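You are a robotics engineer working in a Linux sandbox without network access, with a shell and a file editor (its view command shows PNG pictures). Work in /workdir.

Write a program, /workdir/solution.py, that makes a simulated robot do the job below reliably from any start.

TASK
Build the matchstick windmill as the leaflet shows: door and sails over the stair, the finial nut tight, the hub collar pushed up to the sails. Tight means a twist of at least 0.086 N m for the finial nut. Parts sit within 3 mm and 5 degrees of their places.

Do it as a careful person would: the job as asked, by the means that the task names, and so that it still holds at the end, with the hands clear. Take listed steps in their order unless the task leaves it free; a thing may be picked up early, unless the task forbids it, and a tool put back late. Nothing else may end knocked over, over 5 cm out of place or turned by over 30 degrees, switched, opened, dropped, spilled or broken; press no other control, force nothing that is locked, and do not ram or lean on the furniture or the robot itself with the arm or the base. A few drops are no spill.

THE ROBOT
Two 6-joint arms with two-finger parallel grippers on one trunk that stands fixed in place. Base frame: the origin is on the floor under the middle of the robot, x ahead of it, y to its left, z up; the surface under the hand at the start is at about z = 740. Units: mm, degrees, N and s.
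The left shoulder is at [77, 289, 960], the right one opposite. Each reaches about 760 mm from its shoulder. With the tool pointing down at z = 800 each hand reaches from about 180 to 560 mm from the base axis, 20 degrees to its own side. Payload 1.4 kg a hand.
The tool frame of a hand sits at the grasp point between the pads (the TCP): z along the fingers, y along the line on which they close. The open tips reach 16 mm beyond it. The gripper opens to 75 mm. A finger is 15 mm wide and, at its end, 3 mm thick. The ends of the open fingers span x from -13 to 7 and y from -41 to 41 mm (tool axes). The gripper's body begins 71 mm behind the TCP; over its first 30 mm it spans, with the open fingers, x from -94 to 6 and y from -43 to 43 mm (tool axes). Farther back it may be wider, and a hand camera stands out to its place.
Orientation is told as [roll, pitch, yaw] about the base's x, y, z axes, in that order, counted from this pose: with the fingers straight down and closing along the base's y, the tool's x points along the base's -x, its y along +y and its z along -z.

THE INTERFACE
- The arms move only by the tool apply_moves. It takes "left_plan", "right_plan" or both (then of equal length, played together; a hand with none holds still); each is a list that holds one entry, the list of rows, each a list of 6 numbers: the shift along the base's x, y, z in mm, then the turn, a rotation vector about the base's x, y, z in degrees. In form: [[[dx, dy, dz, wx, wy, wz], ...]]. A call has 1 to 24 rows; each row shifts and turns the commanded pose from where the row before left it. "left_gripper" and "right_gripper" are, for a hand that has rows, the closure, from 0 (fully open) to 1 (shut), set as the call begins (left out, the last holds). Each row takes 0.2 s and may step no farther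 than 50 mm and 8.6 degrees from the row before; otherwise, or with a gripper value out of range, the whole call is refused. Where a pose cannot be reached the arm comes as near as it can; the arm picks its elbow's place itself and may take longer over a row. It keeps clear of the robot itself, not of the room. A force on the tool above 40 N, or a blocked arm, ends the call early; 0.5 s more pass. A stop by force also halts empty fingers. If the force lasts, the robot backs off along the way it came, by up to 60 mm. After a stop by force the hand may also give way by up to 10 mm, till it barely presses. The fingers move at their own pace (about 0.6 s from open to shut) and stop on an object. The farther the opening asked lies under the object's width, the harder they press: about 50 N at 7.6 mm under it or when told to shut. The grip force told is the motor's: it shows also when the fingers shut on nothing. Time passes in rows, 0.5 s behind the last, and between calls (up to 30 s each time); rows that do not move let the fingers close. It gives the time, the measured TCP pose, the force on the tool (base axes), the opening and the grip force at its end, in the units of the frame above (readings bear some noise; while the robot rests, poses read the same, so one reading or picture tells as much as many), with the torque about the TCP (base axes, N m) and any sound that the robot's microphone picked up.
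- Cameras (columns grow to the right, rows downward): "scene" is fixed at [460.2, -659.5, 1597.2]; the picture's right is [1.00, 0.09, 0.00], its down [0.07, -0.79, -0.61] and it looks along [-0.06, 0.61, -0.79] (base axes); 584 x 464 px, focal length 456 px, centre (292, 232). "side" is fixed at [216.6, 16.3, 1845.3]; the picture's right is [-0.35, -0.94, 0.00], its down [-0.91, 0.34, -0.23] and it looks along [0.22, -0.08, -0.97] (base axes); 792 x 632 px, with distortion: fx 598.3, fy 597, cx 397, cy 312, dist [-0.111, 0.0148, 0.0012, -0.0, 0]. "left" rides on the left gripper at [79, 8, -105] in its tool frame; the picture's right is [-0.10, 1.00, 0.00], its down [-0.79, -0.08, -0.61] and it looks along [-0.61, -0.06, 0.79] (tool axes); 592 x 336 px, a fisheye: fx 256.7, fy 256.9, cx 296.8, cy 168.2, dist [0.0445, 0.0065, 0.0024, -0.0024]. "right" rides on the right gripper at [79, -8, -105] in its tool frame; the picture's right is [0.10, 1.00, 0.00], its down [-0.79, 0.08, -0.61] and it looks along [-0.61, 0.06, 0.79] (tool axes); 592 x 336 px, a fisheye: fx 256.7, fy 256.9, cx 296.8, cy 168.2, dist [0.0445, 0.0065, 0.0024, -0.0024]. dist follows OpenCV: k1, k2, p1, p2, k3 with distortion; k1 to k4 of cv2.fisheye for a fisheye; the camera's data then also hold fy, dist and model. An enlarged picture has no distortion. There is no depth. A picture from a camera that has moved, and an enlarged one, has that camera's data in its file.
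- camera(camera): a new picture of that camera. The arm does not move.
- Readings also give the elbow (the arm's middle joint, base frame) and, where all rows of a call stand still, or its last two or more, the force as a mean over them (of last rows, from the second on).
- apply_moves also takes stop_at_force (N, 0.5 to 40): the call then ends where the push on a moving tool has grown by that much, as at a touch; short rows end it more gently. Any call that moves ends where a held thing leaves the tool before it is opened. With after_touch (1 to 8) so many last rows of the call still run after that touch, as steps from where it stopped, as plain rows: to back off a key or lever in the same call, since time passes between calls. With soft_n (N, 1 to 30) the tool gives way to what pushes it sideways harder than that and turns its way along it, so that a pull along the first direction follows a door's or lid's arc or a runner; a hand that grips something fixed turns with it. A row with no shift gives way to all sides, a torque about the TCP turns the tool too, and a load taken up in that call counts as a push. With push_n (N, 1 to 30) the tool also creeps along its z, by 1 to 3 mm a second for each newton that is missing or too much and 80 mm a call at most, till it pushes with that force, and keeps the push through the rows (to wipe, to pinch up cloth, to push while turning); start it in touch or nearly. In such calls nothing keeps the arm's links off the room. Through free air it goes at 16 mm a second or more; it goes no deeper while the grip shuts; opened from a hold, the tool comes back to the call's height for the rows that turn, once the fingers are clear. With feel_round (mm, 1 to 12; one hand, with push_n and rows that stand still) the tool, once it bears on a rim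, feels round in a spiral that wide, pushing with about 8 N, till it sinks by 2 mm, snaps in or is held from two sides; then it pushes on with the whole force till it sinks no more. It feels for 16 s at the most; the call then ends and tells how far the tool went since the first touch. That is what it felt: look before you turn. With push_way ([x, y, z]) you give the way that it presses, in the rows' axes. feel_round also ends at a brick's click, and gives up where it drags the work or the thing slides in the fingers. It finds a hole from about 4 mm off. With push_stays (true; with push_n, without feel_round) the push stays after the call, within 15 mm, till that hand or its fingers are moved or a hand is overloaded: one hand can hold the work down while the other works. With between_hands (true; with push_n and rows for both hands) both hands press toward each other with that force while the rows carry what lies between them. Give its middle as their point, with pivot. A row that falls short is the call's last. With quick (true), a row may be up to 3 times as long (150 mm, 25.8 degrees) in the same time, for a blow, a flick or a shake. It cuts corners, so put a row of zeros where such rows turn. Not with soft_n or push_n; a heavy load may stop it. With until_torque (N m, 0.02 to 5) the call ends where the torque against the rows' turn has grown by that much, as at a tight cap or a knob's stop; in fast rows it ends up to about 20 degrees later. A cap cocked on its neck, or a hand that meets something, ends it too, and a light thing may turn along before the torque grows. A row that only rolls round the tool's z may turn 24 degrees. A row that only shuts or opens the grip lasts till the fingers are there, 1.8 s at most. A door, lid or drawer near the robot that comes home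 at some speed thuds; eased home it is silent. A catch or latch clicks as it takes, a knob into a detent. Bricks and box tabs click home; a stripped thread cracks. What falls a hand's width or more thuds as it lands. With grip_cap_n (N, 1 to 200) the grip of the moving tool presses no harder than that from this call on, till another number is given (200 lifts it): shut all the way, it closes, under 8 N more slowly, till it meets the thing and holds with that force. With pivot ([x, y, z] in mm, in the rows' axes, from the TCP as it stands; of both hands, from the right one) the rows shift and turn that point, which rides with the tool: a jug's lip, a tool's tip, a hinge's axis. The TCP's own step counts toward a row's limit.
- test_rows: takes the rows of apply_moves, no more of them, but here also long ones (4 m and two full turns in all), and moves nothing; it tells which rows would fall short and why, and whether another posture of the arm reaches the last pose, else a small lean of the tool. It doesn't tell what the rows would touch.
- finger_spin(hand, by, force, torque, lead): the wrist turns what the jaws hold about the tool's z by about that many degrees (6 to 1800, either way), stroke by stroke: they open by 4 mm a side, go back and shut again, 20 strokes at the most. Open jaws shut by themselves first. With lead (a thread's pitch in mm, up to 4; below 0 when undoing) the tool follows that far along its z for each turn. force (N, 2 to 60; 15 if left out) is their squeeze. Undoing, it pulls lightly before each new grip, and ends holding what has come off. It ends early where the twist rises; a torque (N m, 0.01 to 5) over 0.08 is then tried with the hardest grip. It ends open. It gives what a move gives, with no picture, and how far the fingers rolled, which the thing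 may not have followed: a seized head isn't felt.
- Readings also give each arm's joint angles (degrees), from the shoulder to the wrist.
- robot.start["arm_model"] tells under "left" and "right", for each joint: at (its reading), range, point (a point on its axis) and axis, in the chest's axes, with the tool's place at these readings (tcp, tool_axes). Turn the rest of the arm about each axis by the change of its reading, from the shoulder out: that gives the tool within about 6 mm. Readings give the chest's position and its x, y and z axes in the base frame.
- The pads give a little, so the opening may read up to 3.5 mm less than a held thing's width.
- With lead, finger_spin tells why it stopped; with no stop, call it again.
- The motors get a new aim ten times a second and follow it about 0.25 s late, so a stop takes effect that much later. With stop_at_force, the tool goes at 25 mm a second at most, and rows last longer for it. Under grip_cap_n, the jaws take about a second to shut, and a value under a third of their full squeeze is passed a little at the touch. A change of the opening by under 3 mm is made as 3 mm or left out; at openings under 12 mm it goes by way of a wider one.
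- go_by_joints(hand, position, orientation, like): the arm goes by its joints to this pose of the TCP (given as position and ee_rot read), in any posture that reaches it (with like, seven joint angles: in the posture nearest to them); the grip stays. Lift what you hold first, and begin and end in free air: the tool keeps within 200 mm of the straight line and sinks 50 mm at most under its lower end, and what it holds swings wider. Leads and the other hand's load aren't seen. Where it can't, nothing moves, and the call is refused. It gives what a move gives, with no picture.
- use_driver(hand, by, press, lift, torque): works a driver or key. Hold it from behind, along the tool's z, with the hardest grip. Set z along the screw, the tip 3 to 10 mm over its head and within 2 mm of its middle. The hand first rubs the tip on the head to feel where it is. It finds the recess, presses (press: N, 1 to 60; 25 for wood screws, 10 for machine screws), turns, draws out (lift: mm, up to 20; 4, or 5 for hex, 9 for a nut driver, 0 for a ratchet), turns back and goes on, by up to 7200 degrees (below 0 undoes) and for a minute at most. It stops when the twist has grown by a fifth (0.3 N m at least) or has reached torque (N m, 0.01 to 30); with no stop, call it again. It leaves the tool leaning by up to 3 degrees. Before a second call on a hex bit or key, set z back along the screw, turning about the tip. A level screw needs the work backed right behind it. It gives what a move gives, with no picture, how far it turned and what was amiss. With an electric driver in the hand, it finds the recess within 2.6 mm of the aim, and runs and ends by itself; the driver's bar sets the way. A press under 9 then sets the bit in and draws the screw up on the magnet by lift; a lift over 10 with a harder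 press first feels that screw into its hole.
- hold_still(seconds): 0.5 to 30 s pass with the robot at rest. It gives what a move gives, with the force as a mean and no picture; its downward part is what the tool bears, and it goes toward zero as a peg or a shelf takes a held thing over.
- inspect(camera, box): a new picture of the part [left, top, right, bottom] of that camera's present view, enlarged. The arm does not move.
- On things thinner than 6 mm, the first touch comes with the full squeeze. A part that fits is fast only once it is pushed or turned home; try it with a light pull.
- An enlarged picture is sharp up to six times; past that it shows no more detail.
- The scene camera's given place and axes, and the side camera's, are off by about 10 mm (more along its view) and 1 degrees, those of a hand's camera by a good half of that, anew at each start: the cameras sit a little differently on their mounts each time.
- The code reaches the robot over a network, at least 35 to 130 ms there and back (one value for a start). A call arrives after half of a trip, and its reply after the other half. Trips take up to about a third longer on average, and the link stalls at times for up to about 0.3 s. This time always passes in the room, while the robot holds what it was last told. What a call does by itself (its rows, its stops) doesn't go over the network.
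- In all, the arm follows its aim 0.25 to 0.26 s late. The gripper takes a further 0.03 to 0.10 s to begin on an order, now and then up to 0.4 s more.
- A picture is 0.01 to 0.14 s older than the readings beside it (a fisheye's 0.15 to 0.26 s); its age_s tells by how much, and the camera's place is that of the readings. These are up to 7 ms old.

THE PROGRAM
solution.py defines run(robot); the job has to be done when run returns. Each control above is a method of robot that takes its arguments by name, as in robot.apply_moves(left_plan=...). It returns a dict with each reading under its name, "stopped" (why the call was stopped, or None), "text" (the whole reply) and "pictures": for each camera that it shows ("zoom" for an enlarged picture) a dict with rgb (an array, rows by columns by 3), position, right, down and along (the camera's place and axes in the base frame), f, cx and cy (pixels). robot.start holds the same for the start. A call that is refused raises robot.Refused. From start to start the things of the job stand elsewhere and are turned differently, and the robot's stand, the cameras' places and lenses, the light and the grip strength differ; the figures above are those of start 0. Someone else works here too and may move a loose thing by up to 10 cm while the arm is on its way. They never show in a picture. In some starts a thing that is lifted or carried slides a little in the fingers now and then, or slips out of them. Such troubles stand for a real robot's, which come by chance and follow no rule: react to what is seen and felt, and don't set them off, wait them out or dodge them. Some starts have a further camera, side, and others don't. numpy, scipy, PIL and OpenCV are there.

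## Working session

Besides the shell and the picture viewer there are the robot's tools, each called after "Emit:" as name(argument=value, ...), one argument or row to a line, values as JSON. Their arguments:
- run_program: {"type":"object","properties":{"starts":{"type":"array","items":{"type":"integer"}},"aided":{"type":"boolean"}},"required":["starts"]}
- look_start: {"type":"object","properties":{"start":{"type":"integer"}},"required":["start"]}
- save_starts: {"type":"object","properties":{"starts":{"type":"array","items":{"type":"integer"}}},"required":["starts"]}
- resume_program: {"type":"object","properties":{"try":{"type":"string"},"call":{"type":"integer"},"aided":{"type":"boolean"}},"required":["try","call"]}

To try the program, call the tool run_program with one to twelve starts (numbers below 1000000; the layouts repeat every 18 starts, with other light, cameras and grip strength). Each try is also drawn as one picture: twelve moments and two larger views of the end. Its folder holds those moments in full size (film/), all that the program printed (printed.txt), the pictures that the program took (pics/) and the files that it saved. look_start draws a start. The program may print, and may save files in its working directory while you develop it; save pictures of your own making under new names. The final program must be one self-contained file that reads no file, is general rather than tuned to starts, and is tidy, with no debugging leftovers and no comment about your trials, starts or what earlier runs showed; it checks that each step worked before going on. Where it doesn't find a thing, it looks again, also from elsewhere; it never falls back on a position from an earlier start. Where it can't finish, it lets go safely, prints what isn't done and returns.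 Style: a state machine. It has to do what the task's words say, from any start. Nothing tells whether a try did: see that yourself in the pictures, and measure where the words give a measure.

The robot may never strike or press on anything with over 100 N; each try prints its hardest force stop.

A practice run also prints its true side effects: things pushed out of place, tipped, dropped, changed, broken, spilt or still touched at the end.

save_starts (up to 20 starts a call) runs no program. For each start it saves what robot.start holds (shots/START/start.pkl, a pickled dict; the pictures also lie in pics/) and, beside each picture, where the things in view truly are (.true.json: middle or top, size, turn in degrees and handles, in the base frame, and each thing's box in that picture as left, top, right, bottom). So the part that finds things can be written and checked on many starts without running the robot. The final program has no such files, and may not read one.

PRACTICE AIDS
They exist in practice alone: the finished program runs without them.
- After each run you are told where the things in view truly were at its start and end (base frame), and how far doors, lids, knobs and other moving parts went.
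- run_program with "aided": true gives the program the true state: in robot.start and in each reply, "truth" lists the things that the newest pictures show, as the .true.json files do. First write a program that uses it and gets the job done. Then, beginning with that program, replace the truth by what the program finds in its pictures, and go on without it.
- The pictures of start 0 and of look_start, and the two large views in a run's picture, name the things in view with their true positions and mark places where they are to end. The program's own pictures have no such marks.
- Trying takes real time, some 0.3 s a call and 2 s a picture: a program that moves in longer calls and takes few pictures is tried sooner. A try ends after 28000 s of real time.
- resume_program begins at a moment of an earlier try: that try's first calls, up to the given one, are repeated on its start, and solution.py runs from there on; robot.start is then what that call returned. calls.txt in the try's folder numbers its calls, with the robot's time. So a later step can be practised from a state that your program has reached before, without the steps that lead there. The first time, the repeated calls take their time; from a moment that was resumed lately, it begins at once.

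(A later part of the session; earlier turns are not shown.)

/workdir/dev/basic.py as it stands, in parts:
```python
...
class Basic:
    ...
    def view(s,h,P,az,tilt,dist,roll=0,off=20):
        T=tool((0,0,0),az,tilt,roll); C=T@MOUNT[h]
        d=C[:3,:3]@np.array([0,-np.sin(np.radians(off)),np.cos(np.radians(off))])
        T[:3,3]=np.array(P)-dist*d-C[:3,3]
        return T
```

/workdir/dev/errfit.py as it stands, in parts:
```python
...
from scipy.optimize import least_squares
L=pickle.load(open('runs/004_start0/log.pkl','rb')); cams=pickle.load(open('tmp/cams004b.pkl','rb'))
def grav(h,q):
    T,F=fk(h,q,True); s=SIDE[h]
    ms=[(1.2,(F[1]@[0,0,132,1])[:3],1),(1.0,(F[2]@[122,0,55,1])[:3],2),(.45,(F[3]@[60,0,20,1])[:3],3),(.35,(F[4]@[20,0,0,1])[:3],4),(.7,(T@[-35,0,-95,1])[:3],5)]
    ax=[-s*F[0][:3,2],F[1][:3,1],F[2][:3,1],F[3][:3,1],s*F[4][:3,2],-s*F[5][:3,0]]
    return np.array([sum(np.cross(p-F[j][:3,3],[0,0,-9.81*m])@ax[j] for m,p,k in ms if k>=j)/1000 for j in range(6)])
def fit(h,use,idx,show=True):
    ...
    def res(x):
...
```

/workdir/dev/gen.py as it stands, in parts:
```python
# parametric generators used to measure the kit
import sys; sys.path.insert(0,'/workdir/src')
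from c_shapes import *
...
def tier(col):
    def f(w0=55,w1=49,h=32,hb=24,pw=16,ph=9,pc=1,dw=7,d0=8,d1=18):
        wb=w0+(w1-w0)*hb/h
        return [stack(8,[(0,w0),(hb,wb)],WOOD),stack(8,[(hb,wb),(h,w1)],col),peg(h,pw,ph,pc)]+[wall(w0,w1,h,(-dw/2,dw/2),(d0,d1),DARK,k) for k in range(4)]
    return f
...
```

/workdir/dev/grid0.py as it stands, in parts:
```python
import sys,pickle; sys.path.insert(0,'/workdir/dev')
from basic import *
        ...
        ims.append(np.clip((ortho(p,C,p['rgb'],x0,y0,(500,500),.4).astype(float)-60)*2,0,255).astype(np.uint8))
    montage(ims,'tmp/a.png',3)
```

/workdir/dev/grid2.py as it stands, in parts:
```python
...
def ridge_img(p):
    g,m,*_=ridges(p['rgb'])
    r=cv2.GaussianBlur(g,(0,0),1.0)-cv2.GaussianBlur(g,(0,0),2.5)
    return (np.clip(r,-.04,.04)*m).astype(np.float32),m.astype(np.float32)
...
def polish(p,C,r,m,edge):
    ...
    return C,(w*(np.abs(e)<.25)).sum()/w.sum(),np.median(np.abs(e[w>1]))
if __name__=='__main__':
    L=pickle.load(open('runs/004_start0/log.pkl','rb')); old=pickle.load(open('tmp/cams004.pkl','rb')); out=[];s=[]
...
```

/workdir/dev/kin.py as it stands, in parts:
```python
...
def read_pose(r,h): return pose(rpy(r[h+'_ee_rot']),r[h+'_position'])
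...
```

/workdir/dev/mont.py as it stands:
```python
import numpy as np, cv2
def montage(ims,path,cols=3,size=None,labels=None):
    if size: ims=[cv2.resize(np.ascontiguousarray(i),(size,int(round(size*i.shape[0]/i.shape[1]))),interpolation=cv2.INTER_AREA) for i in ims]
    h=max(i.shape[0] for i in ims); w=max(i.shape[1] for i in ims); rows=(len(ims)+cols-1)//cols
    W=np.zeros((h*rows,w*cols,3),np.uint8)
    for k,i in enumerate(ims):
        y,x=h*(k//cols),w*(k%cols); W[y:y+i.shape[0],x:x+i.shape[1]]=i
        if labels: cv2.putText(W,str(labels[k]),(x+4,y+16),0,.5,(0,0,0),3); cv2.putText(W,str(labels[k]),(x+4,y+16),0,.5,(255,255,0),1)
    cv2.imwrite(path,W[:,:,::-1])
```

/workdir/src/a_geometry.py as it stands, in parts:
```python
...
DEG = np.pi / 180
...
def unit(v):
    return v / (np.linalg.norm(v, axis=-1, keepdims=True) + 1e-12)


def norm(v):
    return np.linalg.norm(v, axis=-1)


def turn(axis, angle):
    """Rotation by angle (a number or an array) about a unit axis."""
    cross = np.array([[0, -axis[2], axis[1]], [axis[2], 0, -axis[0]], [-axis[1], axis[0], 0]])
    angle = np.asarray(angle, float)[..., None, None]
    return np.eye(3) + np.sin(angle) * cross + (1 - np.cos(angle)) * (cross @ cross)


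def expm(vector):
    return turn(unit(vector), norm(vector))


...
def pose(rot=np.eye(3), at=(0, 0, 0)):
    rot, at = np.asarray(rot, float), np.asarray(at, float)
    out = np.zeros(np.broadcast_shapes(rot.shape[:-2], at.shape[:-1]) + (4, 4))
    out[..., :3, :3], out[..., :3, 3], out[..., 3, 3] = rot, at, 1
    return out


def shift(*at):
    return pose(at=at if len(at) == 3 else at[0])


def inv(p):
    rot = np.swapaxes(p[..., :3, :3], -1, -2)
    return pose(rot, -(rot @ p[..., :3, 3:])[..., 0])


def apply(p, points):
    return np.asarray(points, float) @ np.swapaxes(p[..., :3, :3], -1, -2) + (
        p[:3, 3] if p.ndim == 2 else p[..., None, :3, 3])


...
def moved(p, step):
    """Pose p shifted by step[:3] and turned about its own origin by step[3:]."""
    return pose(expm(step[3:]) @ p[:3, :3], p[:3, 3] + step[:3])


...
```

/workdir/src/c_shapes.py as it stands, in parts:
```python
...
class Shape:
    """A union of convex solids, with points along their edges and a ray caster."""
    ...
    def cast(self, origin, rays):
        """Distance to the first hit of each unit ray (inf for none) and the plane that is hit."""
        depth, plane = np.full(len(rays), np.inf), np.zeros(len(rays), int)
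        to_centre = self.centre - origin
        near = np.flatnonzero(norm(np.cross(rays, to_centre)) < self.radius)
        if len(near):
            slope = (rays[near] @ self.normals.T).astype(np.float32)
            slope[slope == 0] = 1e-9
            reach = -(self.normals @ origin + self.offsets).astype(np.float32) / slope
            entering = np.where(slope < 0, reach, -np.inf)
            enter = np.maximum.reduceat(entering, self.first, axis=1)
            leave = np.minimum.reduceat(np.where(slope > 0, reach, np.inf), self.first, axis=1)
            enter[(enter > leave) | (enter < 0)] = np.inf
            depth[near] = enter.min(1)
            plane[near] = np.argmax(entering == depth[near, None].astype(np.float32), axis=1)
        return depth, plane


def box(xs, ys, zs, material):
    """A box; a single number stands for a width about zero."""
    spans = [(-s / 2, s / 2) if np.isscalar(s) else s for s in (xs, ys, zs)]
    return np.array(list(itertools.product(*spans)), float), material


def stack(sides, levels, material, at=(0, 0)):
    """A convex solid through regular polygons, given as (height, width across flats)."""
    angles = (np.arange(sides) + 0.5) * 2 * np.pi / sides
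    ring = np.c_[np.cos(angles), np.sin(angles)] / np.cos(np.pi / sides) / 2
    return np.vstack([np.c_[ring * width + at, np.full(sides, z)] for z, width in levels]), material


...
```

```bash
cd /workdir; export OMP_NUM_THREADS=1 OPENBLAS_NUM_THREADS=1
cat > dev/cams3.py <<'EOF'
import sys; sys.argv=['x']
from grid2 import *
src=open('dev/errfit.py').read().split('for h in SIDE:')[0]; exec(src)
out=[None]*64
for h in SIDE:
    idx=[i for i,l in enumerate(L) if l['h']==h and cams[i][1]>.83]
    x=fit(h,'geo',idx,False)
    for i,l in enumerate(L):
        if l['h']!=h: continue
        q=ik(h,read_pose(l['r'],h)); g=grav(h,q); e=ik(h,l['cmd'])-q
        qt=q+np.radians(x[:6]+x[6:12]*g+x[18:24]*np.tanh(e/.002))
        C=pose(expm(np.radians(x[45:48])),x[42:45])@fk(h,qt)@MOUNT[h]@pose(expm(np.radians(x[27:30])),x[24:27])
        r,m=ridge_img(l['zoom']); C2,qq,e=polish(l['zoom'],C,r,m,(324,450)); out[i]=C2
        if qq<.85 or np.linalg.norm(C2[:3,3]-C[:3,3])>1.5: print(i,qq,C2[:3,3]-C[:3,3])
pickle.dump(out,open('tmp/cams004c.pkl','wb'))
EOF
python3 dev/cams3.py
cat > src/e_vision.py <<'EOF'
from c_shapes import *

# ----------------------------------------------------------------------------
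# Vision: colours, edges, and the fit of shapes to a picture
# ----------------------------------------------------------------------------

# The look of each material from shade to full light, after white balance.
SHADES = {
    WOOD: [(45, 28, 14), (100, 68, 36), (170, 128, 78), (225, 190, 140), (248, 232, 195)],
    BROWN: [(22, 10, 7), (55, 25, 15), (120, 65, 40), (195, 130, 95)],
    RED: [(35, 6, 5), (90, 15, 12), (160, 40, 32), (215, 75, 62)],
    GREEN: [(12, 22, 8), (40, 70, 25), (100, 140, 75), (150, 185, 125)],
    BLUE: [(8, 12, 35), (25, 40, 95), (70, 95, 165), (120, 145, 215)],
    BRASS: [(45, 30, 8), (110, 80, 22), (190, 150, 60), (245, 215, 130)],
    STEEL: [(70, 68, 66), (235, 233, 230)],
    WHITE: [(70, 66, 58), (150, 146, 138), (235, 232, 225)],
    DARK: [(5, 4, 4), (35, 26, 20)],
    BEECH: [(70, 48, 30), (150, 115, 80), (240, 205, 165)],
    RIM: [(30, 22, 15), (75, 55, 38), (130, 105, 85)],
    MAT: [(35, 36, 39), (95, 97, 105), (165, 168, 182)],
    TABLE: [(70, 70, 71), (250, 250, 252)],
    BLACK: [(5, 5, 5), (55, 55, 56)],
}
# Brightness and two colour differences, weighted by how much they tell.
OPPONENT = np.array([[0.1, 0.1, 0.1], [1.0, -1.0, 0.0], [0.35, 0.35, -0.7]], np.float32).T


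def colour_costs():
    """A table, by colour in 64 steps a channel, of how unlike each material it is."""
    level = np.arange(64, dtype=np.float32) * 4 + 1.5
    rgb = np.stack(np.meshgrid(level, level, level, indexing="ij"), -1).reshape(-1, 3)
    seen = rgb @ OPPONENT
    table = np.full((len(rgb), OTHER + 1), 3.0, np.float32)
    for material, shades in SHADES.items():
        knots = np.array(shades, np.float32) @ OPPONENT
        wanted = np.stack([np.interp(seen[:, 0], knots[:, 0], k) for k in knots.T], 1)
        off, strength = seen - wanted, norm(wanted[:, 1:])
        hue = unit(wanted[:, 1:] + 1e-3)
        along = (off[:, 1:] * hue).sum(1)
        across = off[:, 1] * hue[:, 1] - off[:, 2] * hue[:, 0]
        noise = 2.5 + 0.04 * seen[:, 0]
        square = ((off[:, 0] / 3) ** 2 + (along / (noise + 0.2 * strength)) ** 2
                  + (across / (noise + 0.05 * strength)) ** 2)
        table[:, material] = 2 * np.log1p(square / 3)
    return table


COSTS = colour_costs()


def costs_of(rgb):
    index = np.clip(rgb, 0, 255).astype(np.int32) >> 2
    return COSTS[(index[..., 0] << 12) + (index[..., 1] << 6) + index[..., 2]]


def sample(image, uv):
    """Values of an image at pixel positions of any shape."""
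    flat = uv.reshape(len(uv), -1, 2).astype(np.float32)
    values = cv2.remap(image, flat, None, cv2.INTER_LINEAR, borderMode=cv2.BORDER_REPLICATE)
    return values.reshape(uv.shape[:-1] + image.shape[2:])


class Body:
    """A shape at a pose."""

    def __init__(self, shape, at):
        self.shape, self.pose = shape, at


class View:
    """A picture without distortion, and the best known pose of its camera."""

    def __init__(self, picture, at, gain=1.0):
        self.pose, self.f = at, picture["f"]
        self.middle = np.array([picture["cx"], picture["cy"]]) - 0.5
        self.rgb = picture["rgb"].astype(np.float32) * np.float32(gain)
        self.size = np.array(self.rgb.shape[1::-1])
        self.closed = {}

    def local(self, points):
        return (points - self.pose[:3, 3]) @ self.pose[:3, :3]

    def project(self, points):
        local = self.local(points)
        return local[..., :2] / np.maximum(local[..., 2:], 1e-3) * self.f + self.middle

    def rays(self, uv):
        local = np.concatenate([(uv - self.middle) / self.f, np.ones(uv.shape[:-1] + (1,))], -1)
        return unit(local @ self.pose[:3, :3].T)

    def on_plane(self, uv, height):
        rays = self.rays(uv)
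        return self.pose[:3, 3] + rays * (height - self.pose[2, 3]) / np.minimum(rays[..., 2:], -1e-3)

    def shows(self, uv, border=2):
        return ((uv > border) & (uv < self.size - 1 - border)).all(-1)

    def plain(self, point):
        """The picture with the dark joints between the matchsticks near a point filled in."""
        width = int(np.clip(round(0.2 * self.f / max(self.local(point)[2], 50)), 0, 2)) * 2 + 1
        if width not in self.closed:
            kernel = cv2.getStructuringElement(cv2.MORPH_ELLIPSE, (width, width))
            smooth = cv2.GaussianBlur(self.rgb, (0, 0), 0.6)
            self.closed[width] = cv2.morphologyEx(smooth, cv2.MORPH_CLOSE, kernel)
        return self.closed[width]

    def cast(self, uv, bodies):
        """Range, material, surface normal and body number that pixels should show."""
        rays = self.rays(uv)
        depth, material = np.full(len(uv), np.inf), np.full(len(uv), OTHER)
        normal, number = np.zeros((len(uv), 3)), np.full(len(uv), -1)
        for k, body in enumerate(bodies):
            shape, rot = body.shape, body.pose[:3, :3]
            reach, plane = shape.cast((self.pose[:3, 3] - body.pose[:3, 3]) @ rot, rays @ rot)
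            nearer = reach < depth
            depth[nearer], number[nearer] = reach[nearer], k
            material[nearer] = shape.materials[shape.owner[plane[nearer]]]
            normal[nearer] = shape.normals[plane[nearer]] @ rot.T
        return depth, material, normal, number


class Edges:
    """The points of some bodies' edges that a view should show, and what lies on either side."""

    def __init__(self, view, bodies, others=()):
        eye = view.pose[:3, 3]
        points, steps, index = [], [], []
        for body in bodies:
            shape = body.shape
            facing = shape.normals @ apply(inv(body.pose), eye) + shape.offsets > 0
            one, two = shape.sides.T
            sharp = (shape.normals[one] * shape.normals[two]).sum(1) < 0.6
            keep = np.flatnonzero((facing[one] != facing[two]) | (facing[one] & sharp))
            points.append(apply(body.pose, shape.edge_points[keep]))
            steps.append(shape.edge_steps[keep] @ body.pose[:3, :3].T)
            index.append(keep)
        points, steps, index = np.vstack(points), np.vstack(steps), np.concatenate(index)
        uv = view.project(points)
        along = view.project(points + steps / 2) - view.project(points - steps / 2)
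        scale = view.f / np.maximum(view.local(points)[:, 2], 1e-3)
        keep = view.shows(uv, 4) & (norm(along) > 0.25 * scale * norm(steps))
        points, uv, along, scale, index = (a[keep] for a in (points, uv, along, scale, index))
        across = unit(along)[:, ::-1] * [1, -1]
        side = across * np.maximum(0.45 * scale, 1.2)[:, None]
        hits = view.cast(np.vstack([uv, uv - side, uv + side]), list(bodies) + list(others))
        depth, material, normal, number = (np.split(a, 3) for a in hits)
        reach = norm(points - eye)
        own = [(number[k] >= 0) & (number[k] < len(bodies)) for k in (1, 2)]
        hidden = [(depth[k] < reach - 1.5) & ~own[k - 1] for k in (1, 2)]
        rise = normal[1][:, 2] - normal[2][:, 2]
        keep = ((depth[0] > reach - 0.6) & ~hidden[0] & ~hidden[1] & (own[0] | own[1])
                & ((material[1] != material[2]) | (np.abs(rise) > 0.5)))
        self.points, self.along, self.across = points[keep], along[keep], across[keep]
        self.scale, self.rise, self.index = scale[keep], rise[keep], index[keep]
        self.materials = material[1][keep], material[2][keep]
        self.own = own[0][keep], own[1][keep]

    def find(self, view, points, reach):
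        """Where the picture shows these edges within reach mm: offsets in pixels, and weights."""
        count, rows = 12, np.arange(len(points))
        step = np.maximum(reach * self.scale / 8, 0.6)
        offsets = np.arange(-count, count + 1)
        line = view.project(points)[:, None] + (offsets * step[:, None])[..., None] * self.across[:, None]
        taps = np.array([-0.4, -0.2, 0, 0.2, 0.4])[:, None] * self.along[:, None, None]
        rgb = sample(view.plain(points.mean(0)), line[:, :, None] + taps).mean(2)

        costs = costs_of(rgb)
        sides = [costs[rows, :, material] for material in self.materials]
        for k in (0, 1):
            rest = costs.copy()
            rest[rows, :, self.materials[1 - k]] = np.inf
            sides[k] = np.where(self.own[k][:, None], sides[k], np.minimum(sides[k], rest.min(2) + 1))
        same = (self.materials[0] == self.materials[1])[:, None]
        lead = np.cumsum(np.c_[0 * step, np.tanh((sides[1] - sides[0]) / 2)], 1)
        inner = np.arange(4, 2 * count - 3)
        colour = (lead[:, inner] - lead[:, inner - 4] - lead[:, inner + 5] + lead[:, inner + 1]) / 8

        seen = rgb @ OPPONENT * np.float32([3.0, 1.3, 1.3])
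        change = (seen[:, inner + 1] - seen[:, inner - 1]
                  + 0.5 * (seen[:, inner + 2] - seen[:, inner - 2]))
        strength = norm(change) / (14 + 0.12 * seen[:, inner, 0])
        shading = np.tanh(-change[..., 0] * np.sign(self.rise)[:, None] / 40)
        fitting = np.exp(-np.minimum(sides[0], sides[1])[:, inner] / 6)
        evidence = np.log1p(strength) + np.where(same, shading * fitting - 0.6, 1.5 * colour)
        score = evidence - 0.6 * (offsets[inner] / 8) ** 2
        best = np.clip(score.argmax(1), 1, len(inner) - 2)
        low, mid, high = (evidence[rows, best + k] for k in (-1, 0, 1))
        fine = np.clip(0.5 * (high - low) / np.maximum(2 * mid - low - high, 1e-3), -0.7, 0.7)
        return (offsets[inner][best] + fine) * step, np.clip(mid - 0.5, 0, 1.5) / 1.5

    def slopes(self, view, points):
        """By how many pixels each edge moves across itself for a shift of its point."""
        local = view.local(points)
        depthwise = -(self.across * local[:, :2]).sum(1) / local[:, 2]
        return np.c_[self.across, depthwise] * (view.f / local[:, 2:]) @ view.pose[:3, :3].T
EOF
cat > dev/dims.py <<'EOF'
import sys,pickle,inspect; sys.path[:0]=['/workdir/src','/workdir/dev']
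from e_vision import *
import gen
from mont import montage
np.set_printoptions(precision=2, suppress=True, linewidth=170)
def board_at(B): return Body(Shape([box(300,840,(-.1,0),MAT),box(300,840,(-12,-.1),RIM),box(900,2000,(-40,-12),TABLE)],spacing=8),shift(B[0],B[1],752))
def draw(view,bodies,others=(),crop=True,size=440):
    e=Edges(view,bodies,others); uv=view.project(e.points); im=np.clip(view.rgb,0,255).astype(np.uint8)
    if len(uv)==0: return cv2.resize(im,(size,size))
    c=(uv.min(0)+uv.max(0))/2; hw=(uv.max(0)-uv.min(0)).max()*.58+6
    if not crop: c=view.size/2; hw=view.size.max()/2
    s=size/2/hw; M=np.array([[s,0,size/2-c[0]*s],[0,s,size/2-c[1]*s]])
    im=cv2.warpAffine(im,M,(size,size),flags=cv2.INTER_CUBIC)
    for p,a in zip(uv,e.along):
        p0,p1=[((p+k*a*.25)*s+M[:,2])*16 for k in (-1,1)]
        cv2.line(im,tuple(p0.astype(int)),tuple(p1.astype(int)),(0,255,255),1,cv2.LINE_AA,4)
    return np.ascontiguousarray(im[::-1,::-1])
def dimfit(g,P,views,others,free,start={},flat=True,reaches=(4,3,2,1.5,1,1,.7,.7),prior=1.0):
    par={k:float(v.default) for k,v in inspect.signature(g).parameters.items()}; par.update(start); p0=dict(par)
    for it,reach in enumerate(reaches):
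        sh=Shape(g(**par),1.5); b=Body(sh,P); A=[];r=[];w=[]
        fr=free if it>=2 else []
        dC=[(np.vstack([c for c,_ in g(**{**par,k:par[k]+.01})])-sh.corners)/.01 for k in fr]
        for v in views:
            e=Edges(v,[b],others)
            if len(e.points)<5: continue
            off,wt=e.find(v,e.points,reach); G=e.slopes(v,e.points)/e.scale[:,None]
            en=sh.ends[e.index]; t=sh.share[e.index]
            A.append(np.c_[G,np.cross(e.points-P[:3,3],G),np.array([(((d[en[:,0]]*(1-t)+d[en[:,1]]*t)@P[:3,:3].T)*G).sum(1) for d in dC]).reshape(len(fr),len(G)).T]); r.append(off/e.scale); w.append(wt)
        A,r,w=np.vstack(A),np.concatenate(r),np.concatenate(w); x=np.zeros(A.shape[1])
        reg=np.r_[.01,.01,1e6 if flat else .01,[1e10 if flat else 1]*2,1,[prior*.3]*len(fr)]
        for k in range(5):
            ww=w/(1+((r-A@x)/(reach*(.6 if k<2 else .25)))**2); H=A.T@(A*ww[:,None])+np.diag(reg); x=np.linalg.solve(H,A.T@(ww*r))
        P=moved(P,x[:6])
        for k,d in zip(fr,x[6:]): par[k]+=d
    sd=np.sqrt(np.diag(np.linalg.inv(H)))*.5
    print('  at',P[:3,3],'rot',np.degrees(Rotation.from_matrix(P[:3,:3]).as_euler('xyz')),'inl %.2f'%((w*(np.abs(r)<.3)).sum()/len(w)),' '.join('%s=%.2f%s'%(k,par[k],'?' if s>.25 else '') for k,s in zip(fr,sd[6:])))
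    return Body(Shape(g(**par),1.5),P),par
def at(x,y,z,yaw=0,R=np.eye(3)): return pose(turn(Z,yaw*DEG)@R,(x,y,z))
if __name__=='__main__':
    L=pickle.load(open('runs/004_start0/log.pkl','rb')); cams=pickle.load(open('tmp/cams004c.pkl','rb'))
    gain={'left':(1.01,1,.98),'right':(.965,1,1.02)}
    V=[View(l['zoom'],c,gain[l['h']]) for l,c in zip(L,cams)]; O=[board_at((474,30))]
    tf='w0 w1 h hb pw ph dw d0 d1'.split()
    jobs={'door':(gen.door_tier,at(522,294,752,54),range(16,24),'w0 w1 h pw ph dw d0 d1'.split(),{},True),
     'gallery':(gen.gallery,at(343,188,752,2),range(12,16),'w0 t w1 h pw ph'.split(),{},True),
     'medium':(gen.tier(BLUE),at(562,138,752,58),range(8,12),tf,dict(w0=49,w1=44),True),
     'narrow':(gen.tier(GREEN),at(513,434,752,-38),range(24,28),tf,dict(w0=44,w1=39),True),
     'wide':(gen.tier(RED),at(311,31,748,0,turn(Y,-16*DEG)@turn(Z,-25*DEG)),range(4,8),tf,{},False),
     'stair':(gen.stair,at(599,263,752,-9),range(16,20),'x1 x2 x3 w h1 h2 h3'.split(),{},True),
     'head':(gen.head,at(524.2,-177.7,752,50),[52,53,54,55,56,61,63,57,59,50],'x0 x1 w h ph sd top s0 s1 sw hw hz'.split(),{},True),
     'ground':(gen.ground,at(489,30,752),[0,1,2,3,57,58],'lx ly h px pw ph sx sw sh cw ch cx cy'.split(),{},True),
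     'shaft':(gen.shaft,at(414.5,-110,760),range(56,60),'x0 xb x1 w bw'.split(),{},True),
     'collar':(gen.collar,at(374,-340,763),range(32,36),'w t hw'.split(),{},True),
     }
    ims=[]; res={}
    for n in (sys.argv[1:] or jobs):
        g,P,idx,free,st,flat=jobs[n]; print(n)
        b,par=dimfit(g,P,[V[i] for i in idx],O,free,st,flat); res[n]=(b.pose,par)
        ims+=[draw(V[i],[b],O) for i in list(idx)[1:3]]
    montage(ims,'tmp/a.png',4); pickle.dump(res,open('tmp/dims.pkl','wb'))
EOF
time python3 dev/dims.py
```

```text
left geo rms mm [0.5 0.4 0.3] deg [0.06 0.09 0.11]
1 0.8488659 [-0.96  0.11 -0.08]
16 0.9408118 [-2.16  0.77 -0.68]
right geo rms mm [0.34 0.53 0.24] deg [0.04 0.08 0.11]
58 0.84380376 [ 0.   -0.12  0.17]
59 0.8462449 [ 0.22 -0.05  0.05]
door
  at [522.19 294.25 752.  ] rot [-0.   -0.   54.38] inl 0.79 w0=59.53 w1=54.96 h=29.84 pw=15.85 ph=11.04 dw=13.48 d0=11.27 d1=28.51
gallery
  at [343.23 188.24 752.  ] rot [-0.   -0.    2.09] inl 0.65 w0=84.12 t=4.76 w1=49.22 h=17.85 pw=15.83 ph=11.08
medium
  at [562.2  138.18 752.  ] rot [-0.   -0.   58.43] inl 0.77 w0=48.86 w1=44.15 h=29.90 hb=25.45? pw=15.82 ph=10.95 dw=6.62 d0=7.02 d1=16.79
narrow
  at [513.13 434.26 752.  ] rot [  0.    -0.   -38.42] inl 0.70 w0=43.78 w1=39.15 h=29.98 hb=23.65? pw=16.01 ph=10.74 dw=6.43 d0=7.16 d1=16.78
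wide
  at [312.09  31.12 748.29] rot [  7.6  -14.57 -26.79] inl 0.78 w0=54.83 w1=50.21 h=29.83 hb=21.88? pw=15.76 ph=11.18 dw=6.50 d0=7.13? d1=16.78
stair
  at [599.31 263.51 752.  ] rot [-0.   -0.   -8.83] inl 0.78 x1=-7.98 x2=-0.06 x3=16.08 w=24.16 h1=3.99 h2=8.46 h3=12.92
head
  at [ 524.21 -177.91  752.  ] rot [-0.   -0.   50.06] inl 0.54 x0=-29.98 x1=45.21 w=40.30 h=25.73 ph=8.58 sd=5.46 top=57.49 s0=25.89 s1=41.06 sw=5.22 hw=7.78 hz=15.38
ground
  at [489.22  30.03 752.  ] rot [ 0.    0.   -0.04] inl 0.65 lx=135.83 ly=115.90 h=11.59 px=10.19 pw=15.74 ph=11.35 sx=-30.07 sw=8.75 sh=7.19 cw=9.09 ch=7.99 cx=95.96 cy=81.99
shaft
  at [ 414.05 -109.96  760.  ] rot [ 0.   -0.    0.09] inl 0.63 x0=-45.35 xb=-15.94 x1=18.82 w=8.12 bw=15.53
collar
  at [ 374.37 -339.79  763.  ] rot [-0.   -0.    0.56] inl 0.55 w=21.47 t=12.00 hw=8.40?
real	0m3.522s
user	0m3.179s
sys	0m0.390s
```

View /workdir/tmp/a.png

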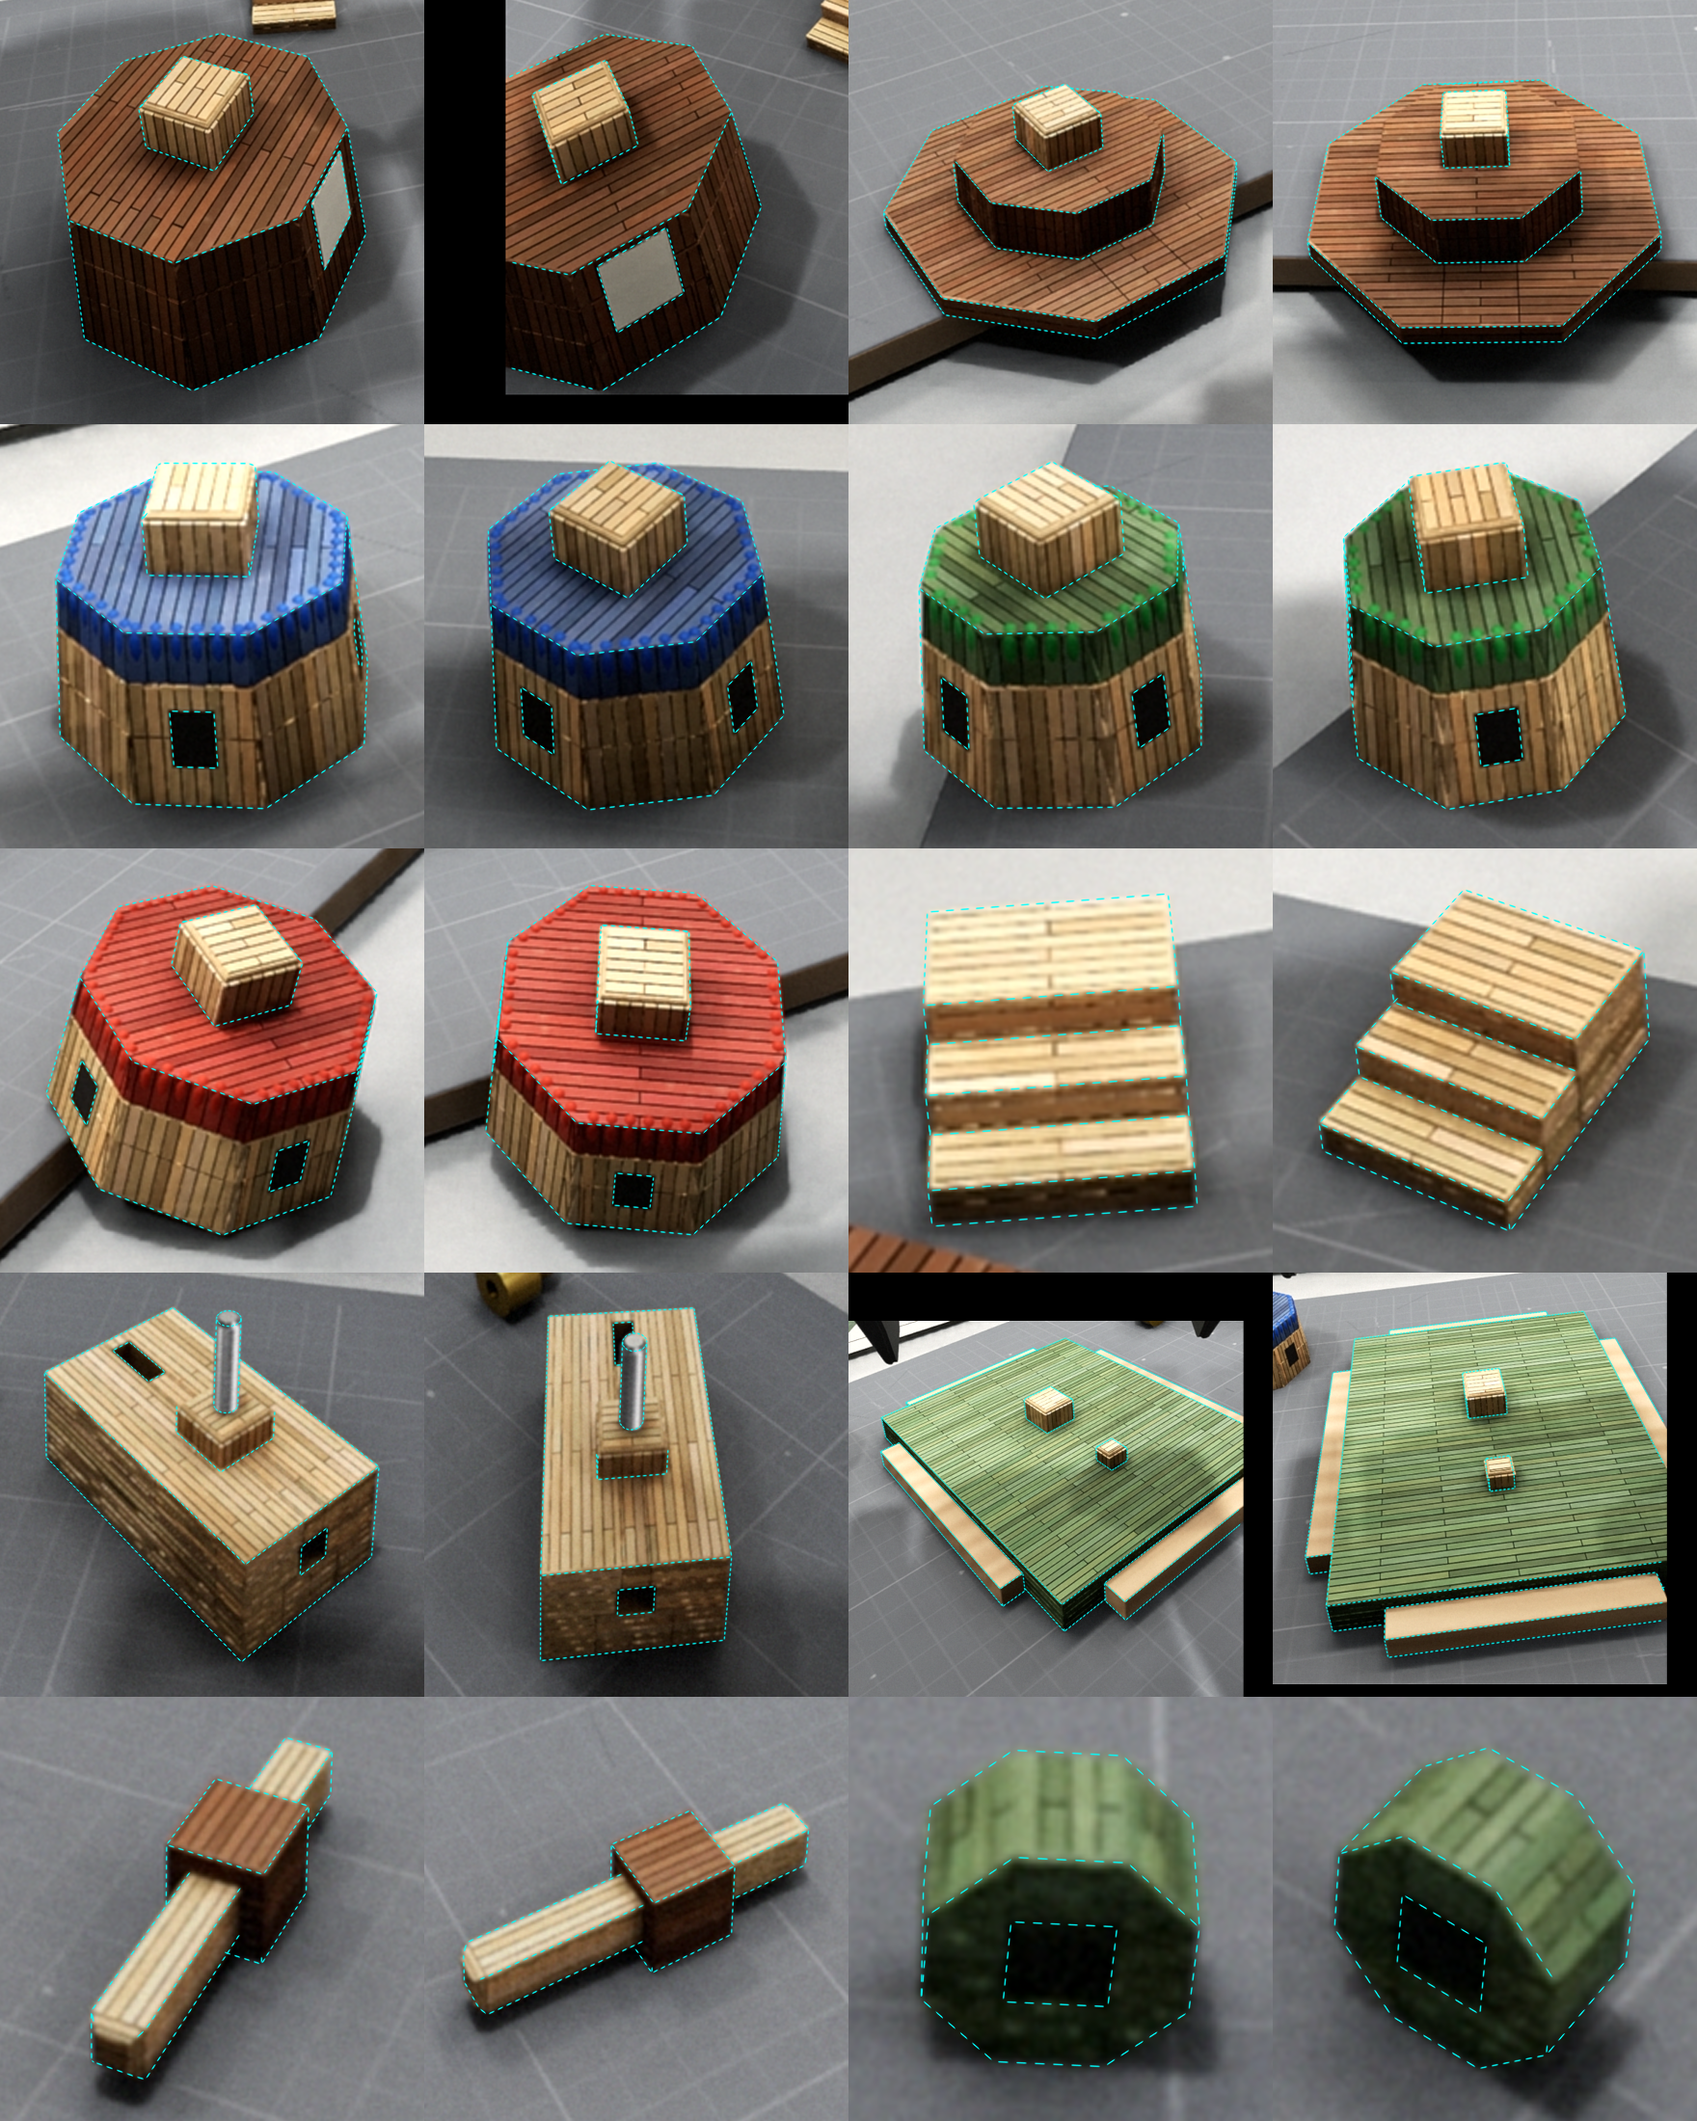

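```bash
cd /workdir; export OMP_NUM_THREADS=1 OPENBLAS_NUM_THREADS=1; python3 - <<'EOF'
s=open('src/c_shapes.py').read()
s=s.replace("""            plane[near] = np.argmax(entering == depth[near, None].astype(np.float32), axis=1)
""","""            first_hit = self.owner == enter.argmin(1)[:, None]
            plane[near] = np.where(first_hit, entering, -np.inf).argmax(1)
""")
open('src/c_shapes.py','w').write(s)
EOF
cat >> dev/gen.py <<'EOF'
def sail(col):
    def f(t=7,hub=24,hl=24,l=66,b0=21,bw=24,cw=22.5,bt=5,ct=2,hw=9,sw=5,st=6,bb=2.2):
        s=[box(t,hl,hub,col),box(t+.2,hw,hw,DARK),box(st,(-l,l),sw,col)]
        for k in (-1,1):
            s.append(box(ct,(k*(b0-bb/2+.1),k*(l-.1)),cw,WHITE))
            for y in np.linspace(b0,l-bb/2,5): s.append(box(bt,(k*y-bb/2,k*y+bb/2),bw,col))
        return s
    return f
def fixtures(ux0=-110,ux1=-90,uy=-275,uw=37,uh=26,vx0=45,vx1=73,vy=-365,vw=17,vh=14,rx=-20,rg=4,rw=8,ry=-280,rl=22,rh=10):
    return [box((ux0,ux1),(uy-uw/2,uy+uw/2),(0,uh),BEECH),box((vx0,vx1),(vy-vw/2,vy+vw/2),(0,vh),BEECH)]+[box((rx+k*rg,rx+k*(rg+rw)),(ry-rl/2,ry+rl/2),(0,rh),BEECH) for k in (-1,1)]
EOF
cat > dev/t2.py <<'EOF'
from dims import *
L=pickle.load(open('runs/004_start0/log.pkl','rb')); cams=pickle.load(open('tmp/cams004c.pkl','rb'))
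gain={'left':(1.01,1,.98),'right':(.965,1,1.02)}
V=[View(l['zoom'],c,gain[l['h']]) for l,c in zip(L,cams)]; O=[board_at((474,30))]
ims=[]
b,_=dimfit(gen.tier(BLUE),at(562,138,752,58),V[8:12],O,'hb'.split(),dict(w0=49,w1=44,h=30,ph=11,d0=7,d1=17,hb=22))
b,_=dimfit(gen.roof,at(594,-397,749,0,turn(X,24*DEG)@turn(Z,90*DEG)),[V[i] for i in (28,29,30,31,36,37,38,40)],O,'w h0 h w1 hw'.split(),{},False); ims+=[draw(V[i],[b],O) for i in (30,36)]
b,_=dimfit(gen.nut,at(544.6,-93.5,761,-7,turn(Y,90*DEG)),[V[i] for i in (52,55,60,61,62,63)],O,'d h bd bz top hd'.split(),{},True); ims+=[draw(V[i],[b],O) for i in (60,62)]
b,_=dimfit(gen.sail(RED),at(493,-302,764,-4),[V[i] for i in (36,37,38,39,40,41,42,43)],O,'t hub hl l b0 bw cw bt ct hw sw st bb'.split(),{},True); ims+=[draw(V[i],[b],O) for i in (40,41)]
b,_=dimfit(gen.sail(BLUE),at(374,-245,818,0,turn(X,90*DEG)),[V[i] for i in (35,48,49,50,51,58)],O,'t hub hl l b0 bw cw bt ct hw sw st bb'.split(),{},True); ims+=[draw(V[i],[b],O) for i in (50,58)]
b,_=dimfit(gen.vane,at(533,-335,752,0),[V[i] for i in (28,30,31,36,38,39,42,43)],O,'t xt x1 top z0 z1'.split(),{},True); ims+=[draw(V[i],[b],O) for i in (38,39)]
F=Body(Shape(gen.fixtures()),at(474,30,752)); ims+=[draw(V[i],[F],O) for i in (48,50)]
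montage(ims,'tmp/a.png',4)
EOF
python3 dev/t2.py
```

```text
  at [562.19 138.21 752.  ] rot [-0.   -0.   58.56] inl 0.83 hb=21.61
  at [ 593.87 -396.11  748.81] rot [ -0.01 -24.44  90.3 ] inl 0.87 w=43.34 h0=9.16 h=21.94 w1=17.88? hw=6.44
  at [544.63 -94.92 761.  ] rot [ 0.2 90.   0. ] inl 0.70 d=17.04 h=11.95 bd=10.42 bz=17.98? top=25.32? hd=5.90
  at [ 493.34 -301.83  764.  ] rot [ 0.   -0.   -3.79] inl 0.53 t=7.25 hub=23.00 hl=23.60 l=65.77 b0=21.28 bw=24.41 cw=23.64 bt=3.89 ct=1.87 hw=9.89? sw=3.90 st=5.43 bb=2.34
  at [ 374.24 -244.76  818.  ] rot [90.   -0.    0.01] inl 0.47 t=6.58 hub=23.37 hl=23.09 l=66.32 b0=21.20 bw=23.67 cw=23.78 bt=2.95 ct=2.46 hw=9.18? sw=4.75 st=3.72 bb=2.93
  at [ 534.31 -334.8   752.  ] rot [0.   0.   0.16] inl 0.28 t=5.78 xt=4.49? x1=25.66 top=53.49 z0=11.81? z1=27.44?<sys>:0: UserWarning: Gimbal lock detected. Setting third angle to zero since it is not possible to uniquely determine all angles.
```

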